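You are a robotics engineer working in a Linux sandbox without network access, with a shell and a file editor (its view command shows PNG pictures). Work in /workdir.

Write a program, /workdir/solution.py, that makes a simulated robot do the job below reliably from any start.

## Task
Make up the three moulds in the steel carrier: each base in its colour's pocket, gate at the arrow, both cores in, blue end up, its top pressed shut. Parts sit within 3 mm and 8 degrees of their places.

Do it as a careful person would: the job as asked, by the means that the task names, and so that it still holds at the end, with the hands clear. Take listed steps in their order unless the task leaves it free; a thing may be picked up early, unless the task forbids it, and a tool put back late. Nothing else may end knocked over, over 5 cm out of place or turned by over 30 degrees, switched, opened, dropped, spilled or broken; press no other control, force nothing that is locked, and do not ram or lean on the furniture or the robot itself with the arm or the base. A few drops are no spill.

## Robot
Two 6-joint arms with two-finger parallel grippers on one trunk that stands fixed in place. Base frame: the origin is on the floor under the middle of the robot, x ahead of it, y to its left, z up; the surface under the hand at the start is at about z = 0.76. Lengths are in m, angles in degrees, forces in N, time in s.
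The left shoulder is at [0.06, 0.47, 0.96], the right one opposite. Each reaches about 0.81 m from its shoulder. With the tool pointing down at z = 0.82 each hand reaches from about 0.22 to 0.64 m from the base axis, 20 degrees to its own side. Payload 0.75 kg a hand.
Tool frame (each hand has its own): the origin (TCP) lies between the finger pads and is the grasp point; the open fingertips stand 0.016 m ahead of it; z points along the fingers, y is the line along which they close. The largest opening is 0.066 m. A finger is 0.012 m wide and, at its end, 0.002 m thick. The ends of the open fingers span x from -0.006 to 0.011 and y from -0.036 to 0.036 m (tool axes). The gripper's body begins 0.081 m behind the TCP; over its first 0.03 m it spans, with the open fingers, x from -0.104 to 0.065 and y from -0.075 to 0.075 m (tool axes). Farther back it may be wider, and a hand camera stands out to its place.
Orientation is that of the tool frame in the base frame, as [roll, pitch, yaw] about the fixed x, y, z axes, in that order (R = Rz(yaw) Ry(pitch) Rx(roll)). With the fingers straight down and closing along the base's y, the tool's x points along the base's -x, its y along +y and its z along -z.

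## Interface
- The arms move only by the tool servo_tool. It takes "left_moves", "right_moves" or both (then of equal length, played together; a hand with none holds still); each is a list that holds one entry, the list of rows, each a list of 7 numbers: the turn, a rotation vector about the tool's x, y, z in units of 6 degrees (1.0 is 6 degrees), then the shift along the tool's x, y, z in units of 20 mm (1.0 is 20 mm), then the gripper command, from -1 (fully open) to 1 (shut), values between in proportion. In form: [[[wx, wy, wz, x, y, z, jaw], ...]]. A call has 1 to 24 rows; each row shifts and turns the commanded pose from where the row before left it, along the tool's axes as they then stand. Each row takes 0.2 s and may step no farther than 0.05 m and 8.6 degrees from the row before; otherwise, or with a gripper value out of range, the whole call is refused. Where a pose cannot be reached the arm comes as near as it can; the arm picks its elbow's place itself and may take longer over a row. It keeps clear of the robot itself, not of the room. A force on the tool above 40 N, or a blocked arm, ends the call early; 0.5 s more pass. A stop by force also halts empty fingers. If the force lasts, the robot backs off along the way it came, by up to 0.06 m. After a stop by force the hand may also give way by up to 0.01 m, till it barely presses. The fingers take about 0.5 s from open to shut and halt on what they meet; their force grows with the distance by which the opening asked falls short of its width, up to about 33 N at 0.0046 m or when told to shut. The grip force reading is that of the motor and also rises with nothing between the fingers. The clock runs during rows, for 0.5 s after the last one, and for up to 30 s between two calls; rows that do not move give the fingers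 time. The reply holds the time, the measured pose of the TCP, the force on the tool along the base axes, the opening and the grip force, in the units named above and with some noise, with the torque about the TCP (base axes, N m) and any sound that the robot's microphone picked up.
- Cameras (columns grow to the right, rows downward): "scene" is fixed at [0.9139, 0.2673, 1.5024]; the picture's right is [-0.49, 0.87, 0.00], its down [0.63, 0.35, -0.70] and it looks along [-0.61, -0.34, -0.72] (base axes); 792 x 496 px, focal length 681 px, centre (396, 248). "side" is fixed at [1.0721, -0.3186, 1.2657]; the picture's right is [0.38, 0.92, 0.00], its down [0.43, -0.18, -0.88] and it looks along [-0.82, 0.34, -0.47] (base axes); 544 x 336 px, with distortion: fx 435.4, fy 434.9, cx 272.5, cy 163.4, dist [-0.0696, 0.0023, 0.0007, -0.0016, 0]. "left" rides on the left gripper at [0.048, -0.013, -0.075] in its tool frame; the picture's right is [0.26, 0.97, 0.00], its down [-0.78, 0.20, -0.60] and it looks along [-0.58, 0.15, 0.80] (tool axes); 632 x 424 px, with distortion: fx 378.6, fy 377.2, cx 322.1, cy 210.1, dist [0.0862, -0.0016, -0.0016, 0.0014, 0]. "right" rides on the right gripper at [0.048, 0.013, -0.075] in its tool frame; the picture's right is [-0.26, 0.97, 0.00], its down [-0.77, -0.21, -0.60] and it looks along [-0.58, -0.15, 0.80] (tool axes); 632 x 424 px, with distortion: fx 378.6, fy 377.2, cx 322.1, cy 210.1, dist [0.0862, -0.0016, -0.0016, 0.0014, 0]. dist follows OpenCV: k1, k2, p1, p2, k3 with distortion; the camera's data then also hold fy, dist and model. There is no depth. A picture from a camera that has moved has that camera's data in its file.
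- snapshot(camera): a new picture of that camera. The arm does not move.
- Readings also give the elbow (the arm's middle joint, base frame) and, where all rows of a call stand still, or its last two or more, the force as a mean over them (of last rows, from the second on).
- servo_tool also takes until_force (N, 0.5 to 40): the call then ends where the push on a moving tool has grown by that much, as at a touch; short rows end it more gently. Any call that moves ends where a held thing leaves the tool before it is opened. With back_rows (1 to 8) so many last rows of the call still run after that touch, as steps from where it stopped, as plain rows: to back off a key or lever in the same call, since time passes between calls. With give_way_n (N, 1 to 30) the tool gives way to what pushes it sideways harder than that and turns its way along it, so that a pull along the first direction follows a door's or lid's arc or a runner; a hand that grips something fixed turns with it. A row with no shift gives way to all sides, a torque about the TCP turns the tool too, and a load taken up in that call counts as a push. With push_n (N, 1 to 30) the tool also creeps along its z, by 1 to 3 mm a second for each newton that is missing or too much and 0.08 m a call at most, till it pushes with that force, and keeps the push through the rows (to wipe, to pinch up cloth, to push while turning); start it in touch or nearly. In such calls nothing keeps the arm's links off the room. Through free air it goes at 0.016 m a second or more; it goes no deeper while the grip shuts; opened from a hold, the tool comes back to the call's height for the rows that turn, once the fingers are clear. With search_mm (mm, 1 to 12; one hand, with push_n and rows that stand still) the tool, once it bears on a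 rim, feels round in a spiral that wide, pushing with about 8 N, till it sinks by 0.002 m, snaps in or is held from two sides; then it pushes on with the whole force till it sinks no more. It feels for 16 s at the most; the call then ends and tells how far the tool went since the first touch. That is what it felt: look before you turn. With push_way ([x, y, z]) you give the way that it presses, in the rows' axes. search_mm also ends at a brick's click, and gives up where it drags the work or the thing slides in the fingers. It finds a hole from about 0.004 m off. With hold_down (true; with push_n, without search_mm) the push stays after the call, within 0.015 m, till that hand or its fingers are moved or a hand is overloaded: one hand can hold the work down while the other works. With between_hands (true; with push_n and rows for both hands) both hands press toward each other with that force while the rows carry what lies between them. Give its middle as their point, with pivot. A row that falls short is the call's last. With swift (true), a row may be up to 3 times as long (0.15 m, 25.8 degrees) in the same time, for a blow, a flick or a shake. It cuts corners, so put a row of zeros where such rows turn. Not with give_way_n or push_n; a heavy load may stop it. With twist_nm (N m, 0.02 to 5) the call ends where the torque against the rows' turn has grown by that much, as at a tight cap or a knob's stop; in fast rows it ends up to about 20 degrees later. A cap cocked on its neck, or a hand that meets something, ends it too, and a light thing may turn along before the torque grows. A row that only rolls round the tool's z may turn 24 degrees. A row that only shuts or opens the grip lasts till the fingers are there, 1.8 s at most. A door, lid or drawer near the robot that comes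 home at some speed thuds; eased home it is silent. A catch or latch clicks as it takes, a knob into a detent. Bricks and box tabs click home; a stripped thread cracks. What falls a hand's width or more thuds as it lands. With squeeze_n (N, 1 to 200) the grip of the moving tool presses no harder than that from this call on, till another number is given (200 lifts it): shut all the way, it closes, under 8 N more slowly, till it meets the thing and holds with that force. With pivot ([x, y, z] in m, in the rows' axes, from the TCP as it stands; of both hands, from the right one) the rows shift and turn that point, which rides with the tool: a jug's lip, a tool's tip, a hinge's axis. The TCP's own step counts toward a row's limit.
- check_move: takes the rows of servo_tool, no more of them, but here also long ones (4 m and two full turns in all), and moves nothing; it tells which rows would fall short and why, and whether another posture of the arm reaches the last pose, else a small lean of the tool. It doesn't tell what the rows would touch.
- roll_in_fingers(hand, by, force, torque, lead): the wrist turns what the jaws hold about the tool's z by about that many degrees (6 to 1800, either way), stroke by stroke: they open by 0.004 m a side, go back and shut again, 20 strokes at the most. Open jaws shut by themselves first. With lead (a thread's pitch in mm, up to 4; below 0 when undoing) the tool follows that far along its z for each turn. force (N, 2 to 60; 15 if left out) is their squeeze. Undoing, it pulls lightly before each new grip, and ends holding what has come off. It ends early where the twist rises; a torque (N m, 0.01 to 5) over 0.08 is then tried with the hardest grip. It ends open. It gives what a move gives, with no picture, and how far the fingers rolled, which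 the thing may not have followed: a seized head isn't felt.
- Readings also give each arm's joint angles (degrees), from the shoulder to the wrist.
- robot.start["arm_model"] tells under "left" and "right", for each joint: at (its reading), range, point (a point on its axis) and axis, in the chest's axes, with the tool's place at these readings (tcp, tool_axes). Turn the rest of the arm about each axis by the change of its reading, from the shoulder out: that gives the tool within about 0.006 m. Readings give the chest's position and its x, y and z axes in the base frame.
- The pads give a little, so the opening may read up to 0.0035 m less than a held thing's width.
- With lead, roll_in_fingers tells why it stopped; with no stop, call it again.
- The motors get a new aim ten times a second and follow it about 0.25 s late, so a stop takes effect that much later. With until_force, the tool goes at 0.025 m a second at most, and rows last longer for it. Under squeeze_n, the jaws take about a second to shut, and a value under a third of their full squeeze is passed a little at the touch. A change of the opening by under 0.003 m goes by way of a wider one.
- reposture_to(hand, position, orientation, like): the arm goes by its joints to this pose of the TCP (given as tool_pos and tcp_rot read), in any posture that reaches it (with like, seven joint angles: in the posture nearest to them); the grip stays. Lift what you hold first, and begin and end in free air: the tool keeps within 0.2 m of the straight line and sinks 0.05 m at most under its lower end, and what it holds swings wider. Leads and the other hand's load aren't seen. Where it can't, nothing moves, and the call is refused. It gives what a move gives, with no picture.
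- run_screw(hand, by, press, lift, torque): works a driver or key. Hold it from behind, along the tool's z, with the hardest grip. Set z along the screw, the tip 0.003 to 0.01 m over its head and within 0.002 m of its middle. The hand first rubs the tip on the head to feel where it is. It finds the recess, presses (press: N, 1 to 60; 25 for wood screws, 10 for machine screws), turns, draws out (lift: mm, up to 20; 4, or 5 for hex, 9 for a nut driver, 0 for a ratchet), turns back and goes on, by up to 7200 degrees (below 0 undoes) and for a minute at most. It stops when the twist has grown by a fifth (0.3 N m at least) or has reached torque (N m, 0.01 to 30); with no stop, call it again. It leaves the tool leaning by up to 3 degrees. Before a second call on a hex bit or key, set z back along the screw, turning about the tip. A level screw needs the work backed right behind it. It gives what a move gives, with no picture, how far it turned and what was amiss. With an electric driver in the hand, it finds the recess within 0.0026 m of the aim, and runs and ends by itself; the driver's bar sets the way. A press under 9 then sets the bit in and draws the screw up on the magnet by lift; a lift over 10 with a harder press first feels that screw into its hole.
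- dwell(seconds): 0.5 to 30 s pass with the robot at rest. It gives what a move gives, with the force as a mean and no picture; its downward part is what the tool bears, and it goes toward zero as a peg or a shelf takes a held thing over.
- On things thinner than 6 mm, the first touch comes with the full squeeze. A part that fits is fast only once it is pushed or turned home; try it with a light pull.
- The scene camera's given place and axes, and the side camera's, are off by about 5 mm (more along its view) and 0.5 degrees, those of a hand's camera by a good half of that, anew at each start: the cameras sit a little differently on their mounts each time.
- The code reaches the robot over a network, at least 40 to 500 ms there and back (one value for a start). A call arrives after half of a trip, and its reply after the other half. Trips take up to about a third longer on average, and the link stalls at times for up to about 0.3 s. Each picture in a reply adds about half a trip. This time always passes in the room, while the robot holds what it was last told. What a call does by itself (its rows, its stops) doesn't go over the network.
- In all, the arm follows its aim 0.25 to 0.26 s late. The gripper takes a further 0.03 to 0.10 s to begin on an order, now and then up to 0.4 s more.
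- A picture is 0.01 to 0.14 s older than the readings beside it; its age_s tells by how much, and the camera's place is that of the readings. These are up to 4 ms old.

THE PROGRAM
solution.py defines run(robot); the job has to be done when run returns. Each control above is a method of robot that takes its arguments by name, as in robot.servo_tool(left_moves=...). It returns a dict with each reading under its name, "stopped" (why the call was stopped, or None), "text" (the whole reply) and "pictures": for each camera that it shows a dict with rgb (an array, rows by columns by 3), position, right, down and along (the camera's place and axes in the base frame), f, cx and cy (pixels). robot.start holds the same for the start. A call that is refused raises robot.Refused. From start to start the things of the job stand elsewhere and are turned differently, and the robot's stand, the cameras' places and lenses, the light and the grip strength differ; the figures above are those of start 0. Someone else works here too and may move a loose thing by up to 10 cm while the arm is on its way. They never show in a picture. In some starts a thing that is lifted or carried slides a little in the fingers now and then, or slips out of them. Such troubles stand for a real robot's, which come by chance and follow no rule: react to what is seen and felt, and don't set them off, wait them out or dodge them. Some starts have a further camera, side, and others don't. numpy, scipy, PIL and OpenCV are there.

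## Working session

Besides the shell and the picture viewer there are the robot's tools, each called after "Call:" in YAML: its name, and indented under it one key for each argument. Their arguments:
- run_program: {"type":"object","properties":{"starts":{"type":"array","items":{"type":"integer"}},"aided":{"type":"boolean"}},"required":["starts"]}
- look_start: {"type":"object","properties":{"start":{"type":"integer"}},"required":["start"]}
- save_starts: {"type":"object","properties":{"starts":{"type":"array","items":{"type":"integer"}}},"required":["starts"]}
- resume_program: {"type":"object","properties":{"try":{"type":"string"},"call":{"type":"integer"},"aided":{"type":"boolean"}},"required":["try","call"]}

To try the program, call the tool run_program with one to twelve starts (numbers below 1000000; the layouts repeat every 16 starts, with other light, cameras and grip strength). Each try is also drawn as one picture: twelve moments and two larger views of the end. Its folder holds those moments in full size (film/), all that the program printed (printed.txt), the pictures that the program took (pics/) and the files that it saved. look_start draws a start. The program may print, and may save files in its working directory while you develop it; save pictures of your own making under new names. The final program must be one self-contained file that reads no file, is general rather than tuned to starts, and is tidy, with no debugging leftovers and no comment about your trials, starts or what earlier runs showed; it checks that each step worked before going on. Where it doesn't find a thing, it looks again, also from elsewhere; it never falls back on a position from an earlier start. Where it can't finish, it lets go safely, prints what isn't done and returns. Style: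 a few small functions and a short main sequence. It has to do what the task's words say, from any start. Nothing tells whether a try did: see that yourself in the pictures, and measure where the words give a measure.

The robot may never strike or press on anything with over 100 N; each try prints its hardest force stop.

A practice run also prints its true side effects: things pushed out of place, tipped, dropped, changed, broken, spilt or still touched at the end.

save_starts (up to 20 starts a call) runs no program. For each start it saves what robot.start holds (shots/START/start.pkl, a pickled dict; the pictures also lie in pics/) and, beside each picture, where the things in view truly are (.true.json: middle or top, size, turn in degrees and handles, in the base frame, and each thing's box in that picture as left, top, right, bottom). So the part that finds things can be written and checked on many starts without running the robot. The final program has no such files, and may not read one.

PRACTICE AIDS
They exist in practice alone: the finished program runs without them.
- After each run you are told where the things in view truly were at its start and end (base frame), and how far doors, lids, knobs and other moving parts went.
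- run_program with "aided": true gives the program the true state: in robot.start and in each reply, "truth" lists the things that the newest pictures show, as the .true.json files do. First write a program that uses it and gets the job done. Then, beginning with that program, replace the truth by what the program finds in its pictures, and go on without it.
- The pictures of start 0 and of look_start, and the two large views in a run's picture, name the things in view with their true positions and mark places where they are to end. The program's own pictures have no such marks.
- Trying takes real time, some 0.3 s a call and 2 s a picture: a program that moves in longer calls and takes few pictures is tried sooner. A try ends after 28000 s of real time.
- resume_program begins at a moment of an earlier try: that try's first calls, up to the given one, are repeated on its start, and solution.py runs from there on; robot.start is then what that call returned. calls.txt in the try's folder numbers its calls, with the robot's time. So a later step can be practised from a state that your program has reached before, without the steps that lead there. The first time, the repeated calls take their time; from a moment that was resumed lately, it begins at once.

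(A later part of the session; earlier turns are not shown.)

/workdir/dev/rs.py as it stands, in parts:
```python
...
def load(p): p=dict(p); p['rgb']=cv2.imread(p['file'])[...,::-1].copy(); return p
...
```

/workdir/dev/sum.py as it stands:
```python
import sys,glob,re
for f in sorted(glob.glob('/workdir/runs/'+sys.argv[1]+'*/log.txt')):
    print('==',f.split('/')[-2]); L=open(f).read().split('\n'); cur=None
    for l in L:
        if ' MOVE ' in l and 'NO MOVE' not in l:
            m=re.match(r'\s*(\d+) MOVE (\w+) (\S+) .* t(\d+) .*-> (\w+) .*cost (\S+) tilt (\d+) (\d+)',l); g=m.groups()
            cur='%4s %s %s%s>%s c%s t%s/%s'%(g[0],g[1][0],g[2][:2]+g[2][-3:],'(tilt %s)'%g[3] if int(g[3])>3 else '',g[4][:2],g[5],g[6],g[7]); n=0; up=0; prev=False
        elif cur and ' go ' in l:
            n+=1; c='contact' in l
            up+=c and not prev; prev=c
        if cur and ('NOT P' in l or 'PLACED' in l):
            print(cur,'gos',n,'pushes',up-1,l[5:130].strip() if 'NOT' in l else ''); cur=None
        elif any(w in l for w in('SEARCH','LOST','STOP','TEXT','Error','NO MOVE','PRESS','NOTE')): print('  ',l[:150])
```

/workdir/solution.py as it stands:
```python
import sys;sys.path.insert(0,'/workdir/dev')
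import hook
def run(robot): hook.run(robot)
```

```bash
cd /workdir; cat dev/ins.py; python3 dev/ins.py 015; ls runs | tail -14
```

```text
import glob,re,sys
for f in sorted(glob.glob('/workdir/runs/'+sys.argv[1]+'*/log.txt')):
    cur=None;out=[];prev=''
    for l in open(f):
        if ' MOVE ' in l and 'NO MOVE' not in l:
            m=re.match(r'\s*(\d+) MOVE (\w+) (\S+) .*-> (\w+)',l); cur=m.group(3)[:2] if m.group(4)!='spot' else None
            out.append('|'+cur+m.group(2)[0] if cur else '.')
        if ' go ' in l: prev=l
        if cur and ' miss ' in l and 'contact' in prev:
            v=[float(x) for x in re.search(r'\[(.*?)\]',l).group(1).split()]
            out.append('%.0f'%v[5])
        for w,s in (('NOT PICKED','NP'),('NOT PLACED','NPL'),('LOST','LOST'),('STOP','STOP'),('NOTE','SD'),('Error','ERR'),('SEARCH','s')):
            if w in l: out.append(s)
    print(f.split('/')[-2][4:],' '.join(out).replace('-0','0').replace('s s s s','S4')[:420])
start29 |bal 1 |bal 0 |bal 1 |nal 1 |nar 15 8 0 |brl 13 -1 . |nal 0 . |brl 0 . |brl 0 |tol 1 |tor 0 . |tol LOST NP s s |tol 1 S4 s s
start44 |bal 0 |bal 1 |bal 1 |brl 0 |nal 0 |nal 16 0 |nal 15 0 . |brl 1 . |brl 0 |tol 1 |tol 1 . |tol 1
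start49 s |bal 0 |bal 0 |bal 5 6 1 |nal 0 |brl 0 |nal 14 14 -1 NPL s . |nal 15 -1 . |brl 17 1 . |brl 0 |tol 1 |tol 0 . |tol 0
start55 |bal STOP SD NPL s |bal 1 |bal 2 2 2 |bal 1 |nal -1 |brl 16 15 13 16 17 16 17 18 16 18 16 11 1 |nal 8 0 . |nal 0 . |brl 17 1 . |brl 16 1 |tol 1 |tol 1 . |tol 1
start57 s s |bal 1 |bal -1 |bal -1 |nal 0 |brl 1 |nal 0 . |nal 0 . |brl 0 . . NPL s |brl 17 1 |tol 1 |tol 0 . |tol 0
start59 |bal 0 |bal 1 |bal 0 |nar 1 |brr 1 |nal 14 13 13 12 10 -2 |brr 0 . |brl 0 . NPL s |nal 0 |tol 1 |tor 1 . |tol 10 0
start62 |bal 0 |bal 0 |bal 0 |nal NP |nal NP |nal NP |nal NP |nal NP |nal NP |nal NP |nal NP |nal NP |nal NP |nal NP |nal -1 |brl 1 |nal 0 . |nal 0 . |brl 1 . |brl 1 |tol 1 . |tol NP |tol 1 . |tol 0
start64 |bal 0 |bal 8 1 |bal 9 7 9 0 LOST s |nal 8 0 . |nal -1 . |nal -1 . |brl 0 . |brl 14 13 13 0 . |brl 0 |tol 0 . |tol 1 . |tol 0 NPL s
start68 |bal 0 |bal 0 |bal 8 0 |nal 0 |nal 17 17 17 1 |brl 14 -1 . |nal 0 . |brl 1 . |brl 3 0 |tol 1 |tol 1 . |tol 0
start70 |bal 0 |bal 0 |bal 0 |brr 16 0 |nar 8 7 1 |nal 0 . |brl 0 . |nal 0 . |brl 1 |tol 1 |tor 0 . |tol 0 s s s
start72 s |bal 1 |bal 0 |bal STOP SD NPL s s |bal 6 6 7 6 0 |nal 3 3 3 |nal 14 13 13 14 14 13 16 15 15 14 15 15 15 14 13 4 |nar -1 |brl 1 . |brl 1 . |brl 16 17 13 0 |tol 0 |tol 0 . |tol -1
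start74 |bal 0 |bal 1 |bal 1 |nar 0 |brr 0 . |brl 1 . |nal 1 . |brl 1 . |nal 0 |tol 0 |tor 0 . |tol 1
013_start53
014_start53
015_start29
015_start44
015_start49
015_start55
015_start57
015_start59
015_start62
015_start64
015_start68
015_start70
015_start72
015_start74
```

```bash
cd /workdir; python3 dev/sum.py 015_start62 | cut -c1-200 | head -120
```

```text
== 015_start62
  98 l ba/br>st c1.76 t0/0 gos 31 pushes 0 
 168 l ba/pi>st c1.76 t0/0 gos 18 pushes 0 
 221 l ba/pu>st c2.17 t5/5 gos 31 pushes 0 
 286 l na/bl>pi c1.94 t15/15 gos 1 pushes -1 NOT PICKED
 299 l na/bl>pi c1.94 t15/15 gos 1 pushes -1 NOT PICKED
 306 l na/bl>pi c1.94 t15/15 gos 1 pushes -1 NOT PICKED
 313 l na/bl>pi c1.94 t15/15 gos 1 pushes -1 NOT PICKED
 320 l na/bl>pi c1.94 t15/15 gos 1 pushes -1 NOT PICKED
 327 l na/bl>pi c1.94 t15/15 gos 1 pushes -1 NOT PICKED
 335 l na/bl>pi c1.94 t15/15 gos 1 pushes -1 NOT PICKED
 343 l na/bl>pi c1.94 t15/15 gos 1 pushes -1 NOT PICKED
 351 l na/bl>pi c1.94 t15/15 gos 1 pushes -1 NOT PICKED
 360 l na/bl>pi c1.94 t15/15 gos 1 pushes -1 NOT PICKED
 367 l na/bl>pi c1.94 t15/15 gos 1 pushes -1 NOT PICKED
 374 l na/bl>pi c1.51 t15/15 gos 35 pushes 0 
 447 l br/bl>br c1.91 t20/20 gos 16 pushes 0 
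 495 l na/bl>pu c2.11 t25/25 gos 22 pushes 0 
 542 r na/bl>sp c2.50 t0/0 gos 16 pushes 0 
 591 l na/bl>br c1.06 t0/0 gos 23 pushes 0 
 657 r br/bl>sp c2.47 t0/0 gos 16 pushes 0 
 707 l br/bl>pi c1.07 t0/0 gos 22 pushes 0 
 776 r br/bl>sp c2.80 t15/15 gos 16 pushes 0 
 815 l br/bl>pu c1.06 t0/0 gos 33 pushes 0 
 891 l to/br>br c1.32 t0/0 gos 29 pushes 0 
 944 r to/pi>sp c2.76 t15/15 gos 17 pushes 0 
 993 l to/pi>pi c1.00 t0/0 gos 3 pushes -1 NOT PICKED
1006 l to/pi>pi c1.00 t0/0 gos 21 pushes 0 
1050 r to/pu>sp c2.40 t0/0 gos 19 pushes 0 
1100 l to/pu>pu c1.06 t0/0 gos 26 pushes 0 
   1169 NO MOVE
   1189   PRESS brown True  0.98 [ 0.   0.  -0.1 -0.1  0.1  0.2] TRUE tilt 0 yaw -88.0 z 42 rel [ 0.  0.] est [ 0.1  0.1] z 42.7
   1209   PRESS pink True  1.00 [-0.  -0.  -0.   0.  -0.1  0.1] TRUE tilt 0 yaw -88.0 z 42 rel [ 0.  0.] est [-0.1 -0. ] z 42.4
   1229   PRESS purple True  0.99 [-0.  -0.  -0.1  0.   0.1  0.4] TRUE tilt 0 yaw -89.0 z 42 rel [ 0.  0.] est [ 0.1 -0. ] z 42.5
```

```bash
cd /workdir; grep -n "" runs/015_start62/log.txt | awk -F: '$2+0>=280 && $2+0<=385' | cut -c1-260 | grep -v "    go " | head -60; ls runs/015_start62 | head -20
```

```text
218: 281     held 0.87 [-0.2 -0.1 -0. ] [-0.6  0.1 -0.1]
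219: 281   look 48 
220: 281     miss [-0.3  0.4  0.  -0.2 -0.6  0.5] TRUE tilt 1 yaw -88.0 z 21 rel [ -2. -75.] est [ -1.1 -74.7] z 19.5
221: 283     jaw 55.8 -> 55.9 F0
224: 286   look 49 cast 0.82[-0.2 -0.1  0.4] bapu 0.92[-0.1 -0.2  0.5]
225: 286   PLACED base/pu [ 462.6   69.8   19.5] y-88 t0 s0.92 in steel [ 0.   0.   0.   0.  -0.   0.1] TRUE tilt 0 yaw -88.0 z 20 rel [ -2. -75.] est [ -0.8 -74.1] z 19.5
226: 286 MOVE left narrow/bl [437.6 -34.8  19.8] y91 t0 s0.88 sunk -> pink [ 441.4  217.1] cost 1.94 tilt 15 15 w15 q [ -38.  -41.   71.    9.   70. -135.] cpu 6.9
228: 299   look 50 nabl 0.84[-1.8  8.8 -0.2]
229: 299     identify None 
230: 299   NOT PICKED
231: 299 MOVE left narrow/bl [437.6 -34.8  19.8] y91 t0 s0.28 sunk -> pink [ 441.4  217.1] cost 1.94 tilt 15 15 w15 q [ -38.  -41.   71.    9.   70. -135.] cpu 4.4
233: 306   look 51 nabl 0.82[-0.2  0.7  0.6]
234: 306     identify None 
235: 306   NOT PICKED
236: 306 MOVE left narrow/bl [437.6 -34.8  19.8] y91 t0 s0.21 sunk -> pink [ 441.4  217.1] cost 1.94 tilt 15 15 w15 q [ -38.  -41.   71.    9.   70. -135.] cpu 4.6
238: 313   look 52 nabl 0.75[-0.2  0.2  0.1]
239: 313     identify None 
240: 313   NOT PICKED
241: 313 MOVE left narrow/bl [437.6 -34.8  19.8] y91 t0 s0.28 sunk -> pink [ 441.4  217.1] cost 1.94 tilt 15 15 w15 q [ -38.  -41.   71.    9.   70. -135.] cpu 4.5
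243: 320   look 53 nabl 0.77[ 0.1  0.   0.2]
244: 320     identify None 
245: 320   NOT PICKED
246: 320 MOVE left narrow/bl [437.6 -34.8  19.8] y91 t0 s0.20 sunk -> pink [ 441.4  217.1] cost 1.94 tilt 15 15 w15 q [ -38.  -41.   71.    9.   70. -135.] cpu 5.2
248: 327   look 54 nabl 0.82[-0.   0.3  0.2]
249: 327     identify None 
250: 327   NOT PICKED
251: 327 MOVE left narrow/bl [437.6 -34.8  19.8] y91 t0 s0.19 sunk -> pink [ 441.4  217.1] cost 1.94 tilt 15 15 w15 q [ -38.  -41.   71.    9.   70. -135.] cpu 5.0
253: 335   look 55 nabl 0.80[ 0.3 -0.3 -0. ]
254: 335     identify None 
255: 335   NOT PICKED
256: 335 MOVE left narrow/bl [437.6 -34.8  19.8] y91 t0 s0.22 sunk -> pink [ 441.4  217.1] cost 1.94 tilt 15 15 w15 q [ -38.  -41.   71.    9.   70. -135.] cpu 5.8
258: 343   look 56 nabl 0.75[-0.2  0.2 -0. ]
259: 343     identify None 
260: 343   NOT PICKED
261: 343 MOVE left narrow/bl [437.6 -34.8  19.8] y91 t0 s0.15 sunk -> pink [ 441.4  217.1] cost 1.94 tilt 15 15 w15 q [ -38.  -41.   71.    9.   70. -135.] cpu 5.6
263: 351   look 57 nabl 0.82[-0.  -0.   0.1]
264: 351     identify None 
265: 351   NOT PICKED
266: 351 MOVE left narrow/bl [437.6 -34.8  19.8] y91 t0 s0.19 sunk -> pink [ 441.4  217.1] cost 1.94 tilt 15 15 w15 q [ -38.  -41.   71.    9.   70. -135.] cpu 6.1
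268: 360   look 58 nabl 0.80[-0.1  0.2 -0.2]
269: 360     identify None 
270: 360   NOT PICKED
271: 360 MOVE left narrow/bl [437.6 -34.8  19.8] y91 t0 s0.29 sunk -> pink [ 441.4  217.1] cost 1.94 tilt 15 15 w15 q [ -38.  -41.   71.    9.   70. -135.] cpu 4.9
273: 367   look 59 nabl 0.82[-0.  -0.3 -0.1]
274: 367     identify None 
275: 367   NOT PICKED
276: 367 MOVE left narrow/bl [437.6 -34.8  19.8] y91 t0 s0.22 sunk -> pink [ 441.4  217.1] cost 1.94 tilt 15 15 w15 q [ -38.  -41.   71.    9.   70. -135.] cpu 4.8
278: 374   look 60 nabl 0.82[ 0.   0.   0.2]
279: 374     identify narrow/bl [433.7 -24.9  21.2] y92 t0 s0.79 sunk 
280: 374   NOT PICKED
281: 374 MOVE left narrow/bl [433.7 -24.9  21.2] y92 t0 s0.79 sunk -> pink [ 441.4  217.1] cost 1.51 tilt 15 15 w15 q [ -38.  -41.   71.    9.   70. -135.] cpu 5.2
283: 382   look 61 brbl 0.91[-2.5 11.1  0.6] nabl 0.84[ 0.1 -0.2 -0. ] nabl 0.85[ 0.  -0.1  0.4]
284: 382     identify narrow/bl [433.8 -24.9  21.7] y92 t0 s0.83 sunk 
286: 385   look 62 brbl 0.89[-0.8  1.   1.6] nabl 0.86[ 0.   0.3  0.6] nabl 0.86[-0.   0.2  0.4]
calls.txt
film
film.png
log.txt
o
pics
printed.txt
solution.py
survey.pkl
```

```bash
cd /workdir; grep -v "    go " runs/015_start29/log.txt | tail -75 | cut -c1-240
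```

```text
1017     push 16 tip [ 385.6   56.    51.5] moved [-0.1  0.  -0.  -0.2 -0.2  0. ] F [ 8.9 -9.7  9.5] M [-0.4 -2.  -0.1] dq [-0.   0.5  0.5 -0.5  0.6 -0. ]
1019     push 24 tip [ 385.6   56.    51.4] moved [-0.4 -0.2 -0.1 -0.  -0.2  0.1] F [ 11.  -11.3  15.3] M [-1.3 -2.2 -1.1] dq [-0.2  1.5  0.7 -0.4  1.  -0.3]
1020     push 32 tip [ 385.6   56.1   51.2] moved [-0.1  0.  -0.1  0.  -0.1  0.2] F [ 14.9 -15.2  22.1] M [ 0.4 -1.8 -0.2] dq [-0.2  2.5  1.2 -0.7  1.3 -0.3]
1021     push 32 tip [ 385.6   56.1   51.1] moved [ 0.   0.  -0.   0.  -0.   0.1] F [ 14.5 -14.4  22.9] M [ 0.2 -1.9 -0.7] dq [-0.2  2.5  1.2 -0.7  1.3 -0.3]
1025     jaw 66.0 -> 66.0 F0
1025   look 165 cast 0.95[-0.   0.1  0.1] bapu 0.99[-0.1  0.2  0.3] nabl 0.83[-0.1  0.2  0.3] brbl 0.94[-0.1  0.2  0.3] topu 0.99[-0.1  0.2  0.3]
1025   PRESS purple True  0.99 [ 0.1 -0.   0.  -0.1 -0.3  0.1] TRUE tilt 0 yaw -93.0 z 42 rel [ 0.  0.] est [-0.3  0.1] z 42.6
1035   look 166 cast 0.79[ 0.1  0.5 -0.3] brbl 0.76[ 0.2  0.4 -0.1] bapi 0.97[ 0.2  0.4 -0.1] nabl 0.96[ 0.2  0.4 -0.1] topi 0.99[-0.   0.3  0.3]
1037     jaw 0.0 -> 0.0 F26
1040     push 8 tip [ 392.5  202.5   52.4] moved [-0.  -0.  -0.   0.1 -0.   0. ] F [ 5.1 -2.7  4.6] M [-1.7 -0.7  0.1] dq [ 0.  -0.5  0.2 -0.1 -0.   0.2]
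1042     push 16 tip [ 392.2  202.6   52.4] moved [ 0.1 -0.1 -0.   0.3  0.1  0. ] F [10.9 -6.4  9.7] M [-0.5  0.2  0.5] dq [ 0.   0.4  0.5 -0.3  0.2  0.2]
1043     push 24 tip [ 392.5  202.7   52.3] moved [ 0.1 -0.2 -0.  -0.2  0.1  0.1] F [12.1 -8.2 14.5] M [-0.3 -0.3  0.4] dq [ 0.   1.2  0.8 -0.5  0.6  0.3]
1044     push 32 tip [ 392.5  202.8   52.1] moved [ 0.2 -0.  -0.1  0.   0.2  0.2] F [10.5 -6.8 20.2] M [-1.4 -1.2  0. ] dq [-0.1  2.   1.2 -0.4  0.9  0.2]
1046     push 32 tip [ 392.5  203.    52.1] moved [ 0.  -0.  -0.   0.   0.2 -0. ] F [11.7 -6.  22.1] M [-1.4 -1.6  0.2] dq [-0.1  2.   1.1 -0.4  0.9  0.1]
1049     jaw 66.0 -> 66.0 F0
1049   look 167 cast 0.96[-0.2  0.6  0.4] brbl 0.76[-0.3  0.7  0.2] bapi 0.99[-0.3  0.7  0.2] nabl 0.96[-0.3  0.7  0.2] topi 1.00[-0.3  0.7  0.2]
1049   PRESS pink False  1.00 [ 0.   0.  -0.   0.1 -0.5  0.9] TRUE tilt 0 yaw -94.0 z 43 rel [ 0.  0.] est [-0.5 -0.1] z 43.6
1049 NO MOVE
1051   look 168 cast 1.00[ 0.1  0.  -0. ] brbl 0.76[ 0.2  0.   0. ] bapi 1.00[ 0.2  0.   0. ] nabl 0.96[ 0.2  0.   0. ] topi 1.00[ 0.2  0.   0.1]
1053     jaw 0.0 -> 0.1 F23
1056     push 8 tip [ 392.   202.8   52.4] moved [ 0.1  0.2  0.5  0.4  0.3 -0. ] F [ 3.  -1.3  3.8] M [-1.1 -1.7 -0.1] dq [ 0.1 -0.4  0.1  0.1  0.2 -0.2]
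1058     push 16 tip [ 391.2  202.9   52.3] moved [ 0.1 -0.  -0.1  0.8  0.1  0.1] F [ 7.  -3.6  7.2] M [-1.4 -1.8  0.2] dq [ 0.1  0.4  0.3  0.   0.4 -0.2]
1059     push 24 tip [ 391.1  203.1   52.2] moved [ 0.1 -0.1 -0.   0.1  0.2  0.1] F [ 8.1 -5.5 16.1] M [-0.8 -0.8 -0.8] dq [ 0.   1.3  0.6 -0.1  0.7 -0.2]
1060     push 32 tip [ 391.   203.3   52.1] moved [ 0.2  0.1 -0.1  0.1  0.3  0.1] F [13.  -9.7 21.6] M [ 0.4  0.9  0.3] dq [-0.1  2.1  1.  -0.   0.9 -0.4]
1062     push 32 tip [ 391.   203.6   52.1] moved [-0.  -0.1 -0.   0.   0.3  0. ] F [12.7 -7.4 20.4] M [-0.7  0.1  0.3] dq [-0.1  2.2  0.9 -0.1  1.  -0.4]
1065     jaw 66.0 -> 65.9 F0
1065   look 169 cast 0.95[-0.3  0.6  0.4] brbl 0.76[-0.3  0.7  0.2] bapi 1.00[-0.3  0.7  0.2] nabl 0.96[-0.3  0.7  0.2] topi 1.00[-0.3  0.7  0.2]
1065   PRESS pink False  1.00 [-0.   0.  -0.   0.1 -0.5  0.9] TRUE tilt 0 yaw -94.0 z 43 rel [ 0.  0.] est [-0.5 -0.1] z 43.9
1065 SEARCH [] 0.340 -0.100 0.19
1073   look 170 
1073 SEARCH [] 0.340 0.000 0.19
1081   look 171 cast 0.91[ 0.3 -1.6 -0.4]
1081 SEARCH [] 0.340 0.100 0.19
1084   look 172 cast 0.89[-0.2  0.1 -0.1]
1084 NO MOVE
1087   look 173 cast 0.99[-0.   0.9 -0.2] brbl 0.76[ 0.2  1.  -0.2] bapi 1.00[ 0.2  1.  -0.2] nabl 0.96[ 0.2  1.  -0.2] topi 1.00[ 0.2  1.  -0.1]
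1089     jaw 0.0 -> 0.0 F25
1093     push 8 tip [ 392.3  204.5   52.6] moved [-0.  -0.  -0.   0.1 -0.   0. ] F [ 2.3 -1.   6.8] M [-0.3 -0.3  0.1] dq [-0.2 -0.4  0.1  0.2  0.  -0.6]
1094     push 16 tip [ 392.3  204.5   52.4] moved [-0.  -0.1 -0.   0.1  0.   0.1] F [ 3.3 -1.8 10.1] M [-1.4 -1.1  0.3] dq [-0.1  0.4  0.5 -0.1  0.2 -0.5]
1095     push 24 tip [ 392.2  204.6   52.3] moved [ 0.1 -0.1 -0.2  0.1  0.1  0.1] F [ 7.7 -4.8 17.2] M [-0.2 -0.3 -0.3] dq [-0.1  1.2  0.9 -0.2  0.5 -0.3]
1097     push 32 tip [ 392.1  204.6   52.2] moved [ 0.1 -0.1 -0.   0.1  0.   0.1] F [13.2 -7.6 23.2] M [ 0.8  1.3 -0.5] dq [-0.1  2.   1.2 -0.4  0.8 -0.3]
1098     push 32 tip [ 392.   204.6   52.2] moved [ 0.1 -0.  -0.1  0.1  0.1  0. ] F [10.2 -4.5 21.9] M [-1.6 -1.4  0.3] dq [-0.2  2.1  1.1 -0.3  0.8 -0.3]
1101     jaw 66.0 -> 66.1 F0
1101   look 174 cast 0.98[ 0.2 -0.2  0.3] brbl 0.76[ 0.3 -0.3  0.4] bapi 1.00[ 0.3 -0.3  0.4] nabl 0.96[ 0.3 -0.3  0.4] topi 1.00[ 0.3 -0.3  0.4]
1101   PRESS pink False  1.00 [-0.   0.   0.   0.1 -0.5  1.1] TRUE tilt 0 yaw -94.0 z 43 rel [ 0.  0.] est [-0.5 -0.1] z 43.8
1101 SEARCH [] 0.340 -0.100 0.19
1107   look 175 
1107 SEARCH [] 0.340 0.000 0.19
1114   look 176 cast 0.96[ 0.3 -1.  -0.1] nabl 0.83[ 0.4 -1.2 -0.1]
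1114 SEARCH [] 0.340 0.100 0.19
1117   look 177 cast 0.94[ 0.   0.4 -0.3] babr 0.99[ 0.1  0.5 -0.3] nabl 0.96[ 0.1  0.5 -0.3] brbl 1.00[ 0.1  0.5 -0.3] tobr 0.99[ 0.2  0.4 -0.4]
1117 NO MOVE
1124   look 178 cast 0.99[-0.4  0.8  0.2] brbl 0.76[-0.4  0.9  0.2] bapi 1.00[-0.4  0.9  0.2] nabl 0.96[-0.4  0.9  0.2] topi 1.00[-0.4  0.8  0.3]
1126     jaw 0.0 -> 0.1 F25
1130     push 8 tip [ 392.6  204.4   52.3] moved [ 0. -0. -0.  0.  0.  0.] F [ 1.3 -0.9  5.5] M [-0.8 -0.4  0.2] dq [-0.1 -0.5  0.2 -0.1 -0.   0.1]
1131     push 16 tip [ 392.5  204.4   52.2] moved [-0.  -0.  -0.   0.1 -0.   0.1] F [ 4.7 -1.7  9.1] M [-1.  -1.   0.2] dq [-0.1  0.2  0.7 -0.3  0.   0.1]
1132     push 24 tip [ 392.4  204.5   52.1] moved [ 0.2 -0.2 -0.   0.1  0.1  0.1] F [ 7.6 -4.2 16.4] M [-0.4 -1.   0.1] dq [-0.1  1.2  0.9 -0.4  0.5  0.1]
1134     push 32 tip [ 392.3  204.4   52. ] moved [ 0.   0.1 -0.1  0.1 -0.   0.1] F [11.8 -7.  22.4] M [ 0.7  0.9 -0.1] dq [-0.1  1.9  1.5 -0.5  0.5  0.1]
1135     push 32 tip [ 392.3  204.5   51.9] moved [-0.  -0.  -0.   0.   0.1  0.1] F [11.  -7.2 24.1] M [ 0.5  1.   0.2] dq [-0.1  1.9  1.4 -0.5  0.5  0.1]
1138     jaw 66.0 -> 66.1 F0
1138   look 179 cast 0.98[-0.  -0.1  0.1] brbl 0.76[ 0.1 -0.2  0.2] bapi 1.00[ 0.1 -0.2  0.2] nabl 0.96[ 0.1 -0.2  0.2] topi 1.00[ 0.1 -0.2  0.2]
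1138   PRESS pink True  1.00 [-0.   0.  -0.   0.1 -0.6  1.2] TRUE tilt 0 yaw -93.0 z 43 rel [ 0.  0.] est [-0.6 -0.1] z 43.8
1141 END carrier/st [ 396.3  129.5    7.4] y-93 t0 s0.98
1141 END broad/bl [ 401.9  202.9   30.6] y-93 t0 s0.76 in pink
1141 END base/br [ 391.5  129.9   19.4] y-93 t0 s0.94 in steel
1141 END base/pi [ 395.5  203.7   19.6] y-93 t0 s1.00 in steel
1141 END base/pu [ 388.6   56.2   19.3] y-93 t0 s0.93 in steel
1141 END narrow/bl [ 377.   130.4   30.4] y87 t0 s0.96 in brown
1141 END narrow/bl [ 374.2   57.    30.3] y87 t0 s0.83 in purple
1141 END narrow/bl [ 380.4  204.6   30.6] y-93 t0 s0.96 in pink
1141 END broad/bl [ 397.5  129.4   30.4] y-93 t0 s1.00 in brown
1141 END broad/bl [ 394.6   55.6   30.3] y87 t0 s0.94 in purple
1141 END top/br [ 391.5  130.    42.6] y-93 t0 s0.99 in brown
1141 END top/pu [ 388.3   56.1   42.2] y-93 t0 s0.98 in purple
1141 END top/pi [ 394.9  203.6   43.8] y-93 t0 s1.00 in pink
```

```bash
cd /workdir; grep -h "PRESS\|PLACED top" runs/015*/log.txt | cut -c1-200 | grep -v "in ste" | awk '{print}' | head -100
```

```text
 730   PLACED top/br [ 392.3  129.1   42.3] y-93 t0 s0.99 in brown [ 0.   0.  -0.  -0.  -0.1  0.1] TRUE tilt 0 yaw -93.0 z 42 rel [ 0.  0.] est [-0.1  0.1] z 42.3
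 798   PLACED top/pu [ 391.1   53.1   42.2] y-93 t0 s0.97 in purple [ 0.1  0.  -0.  -0.   0.1  0.1] TRUE tilt 0 yaw -93.0 z 42 rel [ 0.  0.] est [ 0.  0.] z 42.2
 831   PRESS brown True  0.98 [ 0.   0.   0.  -0.1 -0.1  0.3] TRUE tilt 0 yaw -93.0 z 42 rel [ 0.  0.] est [-0.1  0.1] z 42.5
 848   PRESS purple False  0.99 [ 0.1 -0.   0.   0.1 -0.   0.1] TRUE tilt 0 yaw -93.0 z 42 rel [ 0.  0.] est [-0.  -0.1] z 42.4
 891   PLACED top/pi [317.3 -23.1  10.3] y60 t0 s1.00 [-0.4 -0.2 -0.2  0.5  1.1  0.3] TRUE tilt 0 yaw 59.0 z 10
1000   PLACED top/pi [ 395.5  202.8   43.2] y-93 t0 s0.99 in pink [ 0.   0.  -0.1  0.  -0.2  0.4] TRUE tilt 0 yaw -94.0 z 43 rel [ 0.  0.] est [-0.2 -0. ] z 43.2
1025   PRESS purple True  0.99 [ 0.1 -0.   0.  -0.1 -0.3  0.1] TRUE tilt 0 yaw -93.0 z 42 rel [ 0.  0.] est [-0.3  0.1] z 42.6
1049   PRESS pink False  1.00 [ 0.   0.  -0.   0.1 -0.5  0.9] TRUE tilt 0 yaw -94.0 z 43 rel [ 0.  0.] est [-0.5 -0.1] z 43.6
1065   PRESS pink False  1.00 [-0.   0.  -0.   0.1 -0.5  0.9] TRUE tilt 0 yaw -94.0 z 43 rel [ 0.  0.] est [-0.5 -0.1] z 43.9
1101   PRESS pink False  1.00 [-0.   0.   0.   0.1 -0.5  1.1] TRUE tilt 0 yaw -94.0 z 43 rel [ 0.  0.] est [-0.5 -0.1] z 43.8
1138   PRESS pink True  1.00 [-0.   0.  -0.   0.1 -0.6  1.2] TRUE tilt 0 yaw -93.0 z 43 rel [ 0.  0.] est [-0.6 -0.1] z 43.8
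 633   PLACED top/br [ 447.3  176.4   42.9] y-94 t0 s1.00 in brown [ 0.  -0.  -0.1  0.   0.1  0.1] TRUE tilt 0 yaw -93.0 z 42 rel [ 0.  0.] est [ 0.1 -0. ] z 42.9
 687   PLACED top/pu [ 442.6  102.1   43.8] y-95 t0 s1.00 in purple [-0.  -0.  -0.2 -0.   0.1  0.6] TRUE tilt 0 yaw -94.0 z 43 rel [-1.  0.] est [ 0.1  0. ] z 43.8
 736   PLACED top/pi [ 321.5   65.3   10.1] y-60 t0 s0.99 [-0.5  0.1  0.2  1.3  0.9  0.1] TRUE tilt 0 yaw -59.0 z 10
 784   PLACED top/pi [ 451.4  250.8   43.7] y-94 t0 s0.99 in pink [-0.   0.  -0.1  0.  -0.3  0.4] TRUE tilt 0 yaw -93.0 z 43 rel [ 0.  0.] est [-0.3  0. ] z 43.7
 807   PRESS brown True  0.97 [ 0.1  0.  -0.3 -0.1  0.2  0.2] TRUE tilt 0 yaw -94.0 z 42 rel [ 0.  0.] est [ 0.2  0.1] z 42.8
 825   PRESS purple True  1.00 [ 0.1 -0.  -0.6 -0.   0.1  1. ] TRUE tilt 0 yaw -94.0 z 42 rel [ 0.  0.] est [ 0.1 -0. ] z 43.3
 851   PRESS pink True  1.00 [ 0.   0.  -0.2  0.1 -0.4  0.6] TRUE tilt 0 yaw -94.0 z 42 rel [ 0.  0.] est [-0.4 -0. ] z 43.0
 829   PLACED top/br [ 437.5  194.9   43.1] y-89 t0 s0.99 in brown [ 0.  -0.   0.   0.  -0.1  0.5] TRUE tilt 0 yaw -89.0 z 43 rel [ 0.  0.] est [-0.1 -0. ] z 43.1
 887   PLACED top/pu [ 438.7  122.    42.4] y-89 t0 s0.88 in purple [-0.1 -0.   0.  -0.1  0.2  0.3] TRUE tilt 0 yaw -88.0 z 42 rel [ 0.  0.] est [ 0.2  0.1] z 42.4
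 935   PLACED top/pi [341.9 -38.9   9.5] y-120 t0 s0.98 [ 0.4  0.2 -0.1 -1.9  1.1 -0.5] TRUE tilt 0 yaw -120.0 z 10
1007   PLACED top/pi [ 436.4  269.6   42.9] y-88 t0 s0.94 in pink [ 0.1 -0.   0.2 -0.1  0.3  0.5] TRUE tilt 0 yaw -88.0 z 43 rel [ 0.  0.] est [ 0.3  0.1] z 42.9
1026   PRESS brown True  0.95 [-0.1  0.1  0.1 -0.4 -0.4  0.8] TRUE tilt 0 yaw -89.0 z 43 rel [ 0.  0.] est [-0.4  0.4] z 42.9
1044   PRESS purple False  0.83 [ 0.  -0.   0.2 -0.1  0.2  0.3] TRUE tilt 0 yaw -88.0 z 42 rel [ 0.  0.] est [ 0.2  0.1] z 42.9
1064   PRESS pink False  0.96 [-0.1 -0.1  0.  -0.1  0.2  0.4] TRUE tilt 0 yaw -89.0 z 42 rel [ 0.  0.] est [ 0.2  0.1] z 42.0
1084   PRESS purple True  0.83 [ 0.  -0.   0.1 -0.1  0.2  0.3] TRUE tilt 0 yaw -88.0 z 42 rel [ 0.  0.] est [ 0.2  0.1] z 42.8
1104   PRESS pink True  0.95 [-0.1 -0.1  0.  -0.   0.2  0.2] TRUE tilt 0 yaw -89.0 z 42 rel [ 0.  0.] est [ 0.3  0.1] z 42.1
 857   PLACED top/br [ 440.3  146.9   43.2] y-92 t0 s0.99 in brown [ 0.1 -0.  -0.   0.  -0.1  0.2] TRUE tilt 0 yaw -92.0 z 42 rel [ 0.  0.] est [-0.1 -0.1] z 43.2
 916   PLACED top/pu [ 435.7   72.9   43.4] y-93 t0 s0.88 in purple [ 0.1 -0.   0.1 -0.   0.1  0.4] TRUE tilt 0 yaw -93.0 z 42 rel [ 0.  0.] est [ 0.1  0.1] z 43.4
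 969   PLACED top/pi [ 317.9   10.5   10.6] y90 t0 s1.00 [-0.2  0.  -0.2  0.5  0.   0.6] TRUE tilt 0 yaw 90.0 z 10
1033   PLACED top/pi [ 444.3  220.7   43.8] y-93 t0 s0.99 in pink [ 0.   0.  -0.   0.  -0.2  0.4] TRUE tilt 0 yaw -93.0 z 42 rel [ 0.  0.] est [-0.2 -0. ] z 43.8
1053   PRESS brown True  0.97 [ 0.   0.   0.3  0.3 -0.1  0.8] TRUE tilt 0 yaw -92.0 z 42 rel [ 0.  0.] est [-0.1 -0.2] z 43.6
1071   PRESS purple True  0.98 [ 0.   0.   0.2  0.   0.1  0.6] TRUE tilt 0 yaw -93.0 z 42 rel [ 0.  0.] est [ 0.1 -0. ] z 43.3
1088   PRESS pink True  0.98 [ 0.  -0.   0.2  0.5 -0.1  1. ] TRUE tilt 0 yaw -92.0 z 42 rel [ 0.  0.] est [-0.1 -0.5] z 43.9
1031   PLACED top/br [ 456.4  160.5   42.6] y-85 t0 s0.97 in brown [-0.2 -0.  -0.9 -0.1  0.2  0.5] TRUE tilt 0 yaw -85.0 z 43 rel [ 0.  0.] est [ 0.2  0.2] z 42.6
1130   PLACED top/pu [ 465.3   87.8   41.7] y-83 t0 s0.99 in purple [-0.1  0.   0.1 -0.  -0.1 -0.1] TRUE tilt 0 yaw -83.0 z 42 rel [ 0.  0.] est [-0.1 -0. ] z 41.7
1188   PLACED top/pi [ 340.6   19.3   11.1] y120 t0 s1.00 [ 0.1 -0.  -0.2  1.6 -3.9  1.1] TRUE tilt 0 yaw 120.0 z 10
1258   PLACED top/pi [ 447.4  234.2   41.8] y-83 t0 s1.00 in pink [-0.1 -0.   0.   0.  -0.1  0.1] TRUE tilt 0 yaw -83.0 z 42 rel [ 0.  0.] est [-0. -0.] z 41.8
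1286   PRESS brown True  0.98 [ 0.   0.  -0.9 -0.1  0.2  0.4] TRUE tilt 0 yaw -85.0 z 42 rel [ 0.  0.] est [ 0.2  0.1] z 42.0
1308   PRESS purple True  0.99 [-0.   0.   0.1 -0.2 -0.1 -0.2] TRUE tilt 0 yaw -82.0 z 42 rel [ 0.  0.] est [-0.1  0.1] z 41.8
1330   PRESS pink True  0.96 [-0.   0.   0.1 -0.  -0.   0.2] TRUE tilt 0 yaw -83.0 z 42 rel [ 0.  0.] est [-0.  0.] z 42.1
 854   PLACED top/br [ 403.8   81.    43.2] y-93 t0 s0.99 in brown [-0.1 -0.  -0.2 -0.  -0.   0.5] TRUE tilt 0 yaw -93.0 z 43 rel [ 0.  0.] est [-0.  0.] z 43.2
 917   PLACED top/pu [ 399.9    8.5   43.5] y-92 t0 s1.00 in purple [ 0.1 -0.   0.1  0.   0.1  0.2] TRUE tilt 0 yaw -92.0 z 42 rel [ 0.  0.] est [ 0. -0.] z 43.5
 965   PLACED top/pi [ 284.8   29.4   10.2] y-60 t0 s0.99 [ 0.2 -0.2 -0.1 -1.7 -0.3  0.2] TRUE tilt 0 yaw -60.0 z 10
1025   PLACED top/pi [ 406.8  154.9   42.4] y-92 t0 s1.00 in pink [-0.   0.  -0.1  0.  -0.1  0.2] TRUE tilt 0 yaw -92.0 z 42 rel [ 0.  0.] est [-0.1 -0. ] z 42.4
1053   PRESS brown True  0.99 [ 0.   0.  -0.4 -0.1 -0.1  0.4] TRUE tilt 0 yaw -93.0 z 42 rel [ 0.  0.] est [-0.1  0.1] z 42.6
1087   PRESS purple True  0.97 [-0.  -0.  -0.   0.   0.   0.3] TRUE tilt 0 yaw -92.0 z 42 rel [ 0.  0.] est [ 0. -0.] z 42.9
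1108   PRESS pink True  0.96 [-0.  -0.   0.1  0.1 -0.1  0.4] TRUE tilt 0 yaw -92.0 z 42 rel [ 0.  0.] est [-0.1 -0.1] z 42.8
 944   PLACED top/br [ 459.1  144.3   42.5] y-87 t0 s0.99 in brown [-0.  -0.  -0.   0.   0.   0.1] TRUE tilt 0 yaw -88.0 z 42 rel [ 0.  0.] est [ 0. -0.] z 42.5
 993   PLACED top/pi [ 335.   101.7   12.2] y-180 t0 s1.00 [-0.1 -0.1  0.2  1.1  0.3  2.2] TRUE tilt 0 yaw -179.0 z 10
1050   PLACED top/pi [ 456.5  217.9   42.2] y-87 t0 s1.00 in pink [-0.  -0.  -0.   0.  -0.1  0.1] TRUE tilt 0 yaw -88.0 z 42 rel [ 0.  0.] est [-0.1 -0. ] z 42.2
1100   PLACED top/pu [ 344.5   13.4   11.5] y-180 t0 s0.84 [-0.3 -0.1  0.  -0.5 -1.5  1.5] TRUE tilt 0 yaw -179.0 z 10
1169   PLACED top/pu [ 462.2   69.8   42.6] y-88 t0 s1.00 in purple [-0.  -0.  -0.  -0.   0.   0.1] TRUE tilt 0 yaw -89.0 z 42 rel [ 0.  0.] est [ 0.  0.] z 42.6
1189   PRESS brown True  0.98 [ 0.   0.  -0.1 -0.1  0.1  0.2] TRUE tilt 0 yaw -88.0 z 42 rel [ 0.  0.] est [ 0.1  0.1] z 42.7
1209   PRESS pink True  1.00 [-0.  -0.  -0.   0.  -0.1  0.1] TRUE tilt 0 yaw -88.0 z 42 rel [ 0.  0.] est [-0.1 -0. ] z 42.4
1229   PRESS purple True  0.99 [-0.  -0.  -0.1  0.   0.1  0.4] TRUE tilt 0 yaw -89.0 z 42 rel [ 0.  0.] est [ 0.1 -0. ] z 42.5
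 921   PLACED top/br [ 488.8  131.8   42.1] y-88 t0 s0.99 in brown [-0.   0.   0.   0.  -0.2 -0.2] TRUE tilt 0 yaw -89.0 z 42 rel [ 0.  0.] est [-0.2 -0. ] z 42.1
 967   PLACED top/pi [ 365.7   68.5   10.3] y120 t0 s1.00 [-0.  -0.   0.2  1.6  1.7  0.3] TRUE tilt 0 yaw 119.0 z 10
1020   PLACED top/pi [ 486.3  206.2   43.3] y-88 t0 s1.00 in pink [-0.1  0.  -0.1  0.  -0.2  0.4] TRUE tilt 0 yaw -89.0 z 43 rel [ 0.  0.] est [-0.2 -0. ] z 43.3
1051   PLACED top/pu [ 364.2   14.8   10.5] y-180 t0 s1.00 [-0.  -0.1  0.  -0.1 -0.8  0.5] TRUE tilt 0 yaw 179.0 z 10
1102   NOT PLACED top/pu [ 491.9   58.7   42.6] y-88 t0 s0.19 in purple [-0. -0.  0. -0.  0.  0.] TRUE tilt 0 yaw -89.0 z 42 rel [ 0.  0.] est [ 0.  0.] z 42.6
1133   PRESS brown True  0.98 [ 0.   0.  -0.1  0.1 -0.2  0. ] TRUE tilt 0 yaw -89.0 z 42 rel [ 0.  0.] est [-0.2 -0.1] z 42.3
1161   PRESS pink True  0.97 [ 0.  -0.1 -0.1  0.2 -0.3  0.8] TRUE tilt 0 yaw -89.0 z 43 rel [ 0.  0.] est [-0.3 -0.2] z 43.5
1177   PRESS purple True  0.99 [-0.   0.   0.2  0.9  0.2  0.4] TRUE tilt 0 yaw -88.0 z 42 rel [ 0.  0.] est [ 0.2 -0.9] z 42.8
 673   PLACED top/br [ 454.9  182.1   42.2] y-91 t0 s1.00 in brown [-0.  -0.   0.   0.   0.1 -0.1] TRUE tilt 0 yaw -92.0 z 42 rel [ 0.  0.] est [ 0.1  0. ] z 42.2
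 727   PLACED top/pu [ 453.1  108.4   43.2] y-91 t0 s1.00 in purple [-0.1 -0.   0.1 -0.   0.1  0.4] TRUE tilt 0 yaw -92.0 z 43 rel [-1.  0.] est [ 0.1  0. ] z 43.2
 779   PLACED top/pi [ 337.9   50.    10.8] y180 t0 s1.00 [-0.1 -0.1 -0.1  0.1 -0.   0.8] TRUE tilt 0 yaw 179.0 z 10
 826   PLACED top/pi [ 455.1  256.5   43.4] y-91 t0 s1.00 in pink [-0.   0.   0.   0.  -0.1  0.2] TRUE tilt 0 yaw -92.0 z 43 rel [ 0.  0.] est [-0.  0.] z 43.4
 849   PRESS brown True  0.98 [-0.  -0.   0.1 -0.   0.1 -0. ] TRUE tilt 0 yaw -92.0 z 42 rel [ 0.  0.] est [ 0.1  0. ] z 42.3
 865   PRESS purple True  1.00 [-0.  -0.  -0.   0.   0.1  0.5] TRUE tilt 0 yaw -92.0 z 42 rel [ 0.  0.] est [ 0.1 -0. ] z 42.3
 884   PRESS pink True  0.84 [-0.   0.   0.1 -0.1 -0.1  0.4] TRUE tilt 0 yaw -92.0 z 42 rel [ 0.  0.] est [-0.1  0.1] z 42.2
 733   PLACED top/br [ 442.6   78.9   42.5] y-85 t0 s0.99 in brown [-0.   0.  -0.  -0.  -0.1  0. ] TRUE tilt 0 yaw -85.0 z 42 rel [ 0.  0.] est [-0.1 -0. ] z 42.5
 801   PLACED top/pu [ 449.5    6.3   42.5] y-84 t0 s1.00 in purple [ 0.  -0.   0.1  0.   0.   0. ] TRUE tilt 0 yaw -84.0 z 42 rel [ 0.  0.] est [ 0. -0.] z 42.5
 836   PLACED top/pi [334.3 -16.   10.4] y-120 t0 s1.00 [ 0.1  0.   0.1 -1.9 -0.8  0.4] TRUE tilt 0 yaw -120.0 z 10
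 894   PLACED top/pi [ 435.1  153.5   42.3] y-85 t0 s1.00 in pink [-0.  0.  0. -0. -0.  0.] TRUE tilt 0 yaw -85.0 z 42 rel [ 0.  0.] est [-0.  0.] z 42.3
 911   PRESS brown False  0.99 [ 0.   0.1 -0.2 -0.1 -0.1  0.1] TRUE tilt 0 yaw -85.0 z 42 rel [ 0.  0.] est [-0.1  0.1] z 42.6
 927   PRESS purple True  1.00 [-0.  -0.   0.1 -0.  -0.  -0. ] TRUE tilt 0 yaw -84.0 z 42 rel [ 0.  0.] est [-0.  0.] z 42.6
 945   PRESS pink False  1.00 [ 0.   0.   0.1  0.   0.   0.1] TRUE tilt 0 yaw -85.0 z 42 rel [ 0.  0.] est [ 0. -0.] z 42.5
 961   PRESS brown False  0.99 [ 0.   0.  -0.2 -0.1 -0.1  0.1] TRUE tilt 0 yaw -85.0 z 42 rel [ 0.  0.] est [-0.1  0.1] z 42.5
 978   PRESS pink False  1.00 [ 0.  -0.   0.1  0.   0.1  0.2] TRUE tilt 0 yaw -85.0 z 42 rel [ 0.  0.] est [ 0.1 -0. ] z 42.6
1031   PRESS brown True  0.98 [ 0.   0.  -0.1 -0.2 -0.1  0.2] TRUE tilt 0 yaw -85.0 z 42 rel [ 0.  0.] est [-0.1  0.2] z 42.6
1047   PRESS pink True  1.00 [ 0.   0.   0.2 -0.   0.1  0.2] TRUE tilt 0 yaw -85.0 z 42 rel [ 0.  0.] est [ 0.  0.] z 42.2
 800   PLACED top/pu [ 444.4   61.3   42.5] y-88 t0 s1.00 in purple [-0.1  0.   0.1 -0.   0.1  0.2] TRUE tilt 0 yaw -88.0 z 43 rel [-1.  1.] est [ 0.1  0. ] z 42.5
 839   PLACED top/br [ 443.   135.3   41.5] y-89 t0 s0.99 in brown [-0.1  0.   0.   0.  -0.1 -0.1] TRUE tilt 0 yaw -89.0 z 42 rel [ 0.  0.] est [-0. -0.] z 41.5
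 879   PLACED top/pi [342.2 -31.1  10.4] y-0 t0 s0.98 [ 0.2 -0.  -0.2  0.2  1.   0.4] TRUE tilt 0 yaw 0.0 z 10
 923   PLACED top/pi [ 439.6  209.6   41.9] y-89 t0 s1.00 in pink [-0.1 -0.   0.   0.  -0.2  0.2] TRUE tilt 0 yaw -88.0 z 42 rel [ 0.  0.] est [-0.2 -0. ] z 41.9
 941   PRESS purple False  0.97 [-0.  -0.   0.1 -0.1  0.1  0.2] TRUE tilt 0 yaw -88.0 z 42 rel [ 0.  0.] est [ 0.1  0.1] z 42.3
 956   PRESS brown True  0.97 [-0.   0.   0.1  0.3 -0.1  0.3] TRUE tilt 0 yaw -89.0 z 42 rel [ 0.  0.] est [-0.1 -0.3] z 42.3
 970   PRESS pink True  0.97 [-0.  -0.   0.3  0.1 -0.1  0.1] TRUE tilt 0 yaw -89.0 z 42 rel [ 0.  0.] est [-0.1 -0.1] z 42.1
 987   PRESS purple True  0.97 [-0.  -0.   0.2 -0.2  0.1  0.1] TRUE tilt 0 yaw -88.0 z 42 rel [ 0.  0.] est [ 0.   0.2] z 42.1
 766   PLACED top/br [ 386.5  109.4   42.3] y-90 t0 s0.99 in brown [-0.1  0.   0.   0.  -0.1  0. ] TRUE tilt 0 yaw -90.0 z 42 rel [ 0.  0.] est [-0.1 -0. ] z 42.3
 828   PLACED top/pu [ 387.6   35.5   42.8] y-90 t0 s1.00 in purple [ 0.   0.   0.   0.   0.1  0.2] TRUE tilt 0 yaw -90.0 z 42 rel [ 0.  0.] est [ 0.1 -0. ] z 42.8
 861   PLACED top/pi [279.2  -5.5   9.8] y-30 t0 s1.00 [-0.1 -0.1 -0.1 -0.9 -0.  -0.2] TRUE tilt 0 yaw -30.0 z 10
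 907   PLACED top/pi [ 386.5  183.9   42.7] y-90 t0 s1.00 in pink [ 0.  -0.  -0.   0.   0.1  0. ] TRUE tilt 0 yaw -90.0 z 42 rel [ 0.  0.] est [ 0.1 -0. ] z 42.7
 932   PRESS brown True  0.98 [-0.   0.   0.   0.  -0.   0.2] TRUE tilt 0 yaw -90.0 z 42 rel [ 0.  0.] est [ 0.  0.] z 42.3
 949   PRESS purple True  0.99 [-0.   0.   0.   0.   0.   0.1] TRUE tilt 0 yaw -90.0 z 42 rel [ 0.  0.] est [ 0.1 -0. ] z 42.1
 974   PRESS pink True  1.00 [-0.   0.  -0.   0.  -0.1  0.4] TRUE tilt 0 yaw -90.0 z 42 rel [ 0.  0.] est [-0.1 -0. ] z 42.6
```

```bash
cd /workdir; cat runs/015_start29/printed.txt; ls runs/015_start29/film; ls shots/* | head -20; python3 - <<'E'
import pickle
d=pickle.load(open('/workdir/runs/015_start29/o/look179.pkl','rb'))
T=d['truth']
T=T['things'] if isinstance(T,dict) else T
for t in T: print(t)
E
```

```text
All three moulds are made up.
seated 12 cpu 81
00_0s.png
01_46s.png
02_98s.png
03_138s.png
04_192s.png
05_269s.png
06_382s.png
07_531s.png
08_728s.png
09_854s.png
10_1001s.png
11_1142s.png
shots/0:
pics
start.pkl

shots/1:
pics
start.pkl

shots/10:
pics
start.pkl

shots/11:
pics
start.pkl

shots/12:
pics
start.pkl

{'name': 'steel mould carrier', 'centre': [0.398, 0.126, 0.767], 'size': [0.226, 0.098, 0.014], 'yaw': -93.0, 'tilt': 0, 'foot_top_z': [0.76, 0.774]}
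{'name': 'pink mould base', 'centre': [0.398, 0.201, 0.78], 'size': [0.046, 0.064, 0.029], 'yaw': -93.0, 'tilt': 0, 'foot_top_z': [0.766, 0.795]}
{'name': 'broad blue-tipped core', 'centre': [0.404, 0.2, 0.79], 'size': [0.012, 0.018, 0.032], 'yaw': 87.0, 'tilt': 0, 'foot_top_z': [0.774, 0.806]}
{'name': 'narrow blue-tipped core', 'centre': [0.375, 0.054, 0.79], 'size': [0.012, 0.015, 0.032], 'yaw': -93.0, 'tilt': 0, 'foot_top_z': [0.774, 0.806]}
{'name': 'brown mould base', 'centre': [0.393, 0.127, 0.78], 'size': [0.046, 0.064, 0.029], 'yaw': -93.0, 'tilt': 0, 'foot_top_z': [0.766, 0.795]}
{'name': 'broad blue-tipped core', 'centre': [0.395, 0.052, 0.79], 'size': [0.012, 0.018, 0.032], 'yaw': 87.0, 'tilt': 0, 'foot_top_z': [0.774, 0.806]}
{'name': 'narrow blue-tipped core', 'centre': [0.379, 0.128, 0.79], 'size': [0.012, 0.015, 0.032], 'yaw': -93.0, 'tilt': 0, 'foot_top_z': [0.774, 0.806]}
{'name': 'purple mould base', 'centre': [0.389, 0.053, 0.78], 'size': [0.046, 0.064, 0.029], 'yaw': -93.0, 'tilt': 0, 'foot_top_z': [0.766, 0.795]}
{'name': 'broad blue-tipped core', 'centre': [0.399, 0.126, 0.79], 'size': [0.012, 0.018, 0.032], 'yaw': 87.0, 'tilt': 0, 'foot_top_z': [0.774, 0.806]}
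{'name': 'narrow blue-tipped core', 'centre': [0.383, 0.202, 0.79], 'size': [0.012, 0.015, 0.032], 'yaw': -93.0, 'tilt': 0, 'foot_top_z': [0.774, 0.806]}
{'name': 'pink mould top', 'centre': [0.398, 0.201, 0.803], 'size': [0.046, 0.064, 0.02], 'yaw': -93.0, 'tilt': 0, 'foot_top_z': [0.793, 0.813]}
{'name': 'brown mould top', 'centre': [0.393, 0.127, 0.802], 'size': [0.046, 0.064, 0.02], 'yaw': -93.0, 'tilt': 0, 'foot_top_z': [0.792, 0.812]}
{'name': 'purple mould top', 'centre': [0.389, 0.053, 0.802], 'size': [0.046, 0.064, 0.02], 'yaw': -93.0, 'tilt': 0, 'foot_top_z': [0.792, 0.812]}
{'name': 'talc tin lid', 'centre': [0.545, 0.2, 0.778], 'size': [0.112, 0.112, 0.011], 'yaw': -90.0, 'tilt': 0, 'foot_top_z': [0.772, 0.783]}
{'name': 'talc tin', 'centre': [0.545, 0.2, 0.771], 'size': [0.106, 0.106, 0.022], 'yaw': -90.0, 'tilt': 0, 'foot_top_z': [0.76, 0.782]}
{'name': 'wax ring', 'centre': [0.546, 0.081, 0.767], 'size': [0.023, 0.041, 0.011], 'yaw': -82.0, 'tilt': 4, 'foot_top_z': [0.76, 0.774]}
```

```bash
cd /workdir; tail -12 runs/015_start29/calls.txt | cut -c1-200; grep -h "TEXT" runs/015*/log.txt | cut -c1-160 | sed 's/^ *[0-9]* *//' | sort | uniq -c | sort -rn | head; ls runs/015_start29/o | grep state | tail -3; ls runs/014_start53 runs/013_start53; cat runs/014_start53/solution.py
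```

```text
741 1126.4 s servo_tool
742 1127.7 s servo_tool
743 1128.9 s servo_tool
744 1130.2 s servo_tool
745 1131.5 s servo_tool
746 1132.9 s servo_tool
747 1134.2 s servo_tool
748 1135.5 s servo_tool
749 1137.6 s servo_tool
750 1138.8 s servo_tool
751 1139.0 s snapshot
752 1141.7 s servo_tool
state167.pkl
state172.pkl
state177.pkl
runs/013_start53:
calls.txt
film
film.png
log.txt
o
pics
printed.txt
solution.py
survey.pkl

runs/014_start53:
calls.txt
film
film.png
log.txt
o
pics
printed.txt
solution.py
import sys;sys.path.insert(0,'/workdir/dev')
import hook,dbg
def run(robot):
    S=dbg.load(); hook.install(S,robot); B=hook.restore(S,robot,'013_start53',178)
    for t in B.find('top'): S.press(B,t)
    for a in B.arms: a.park()
```

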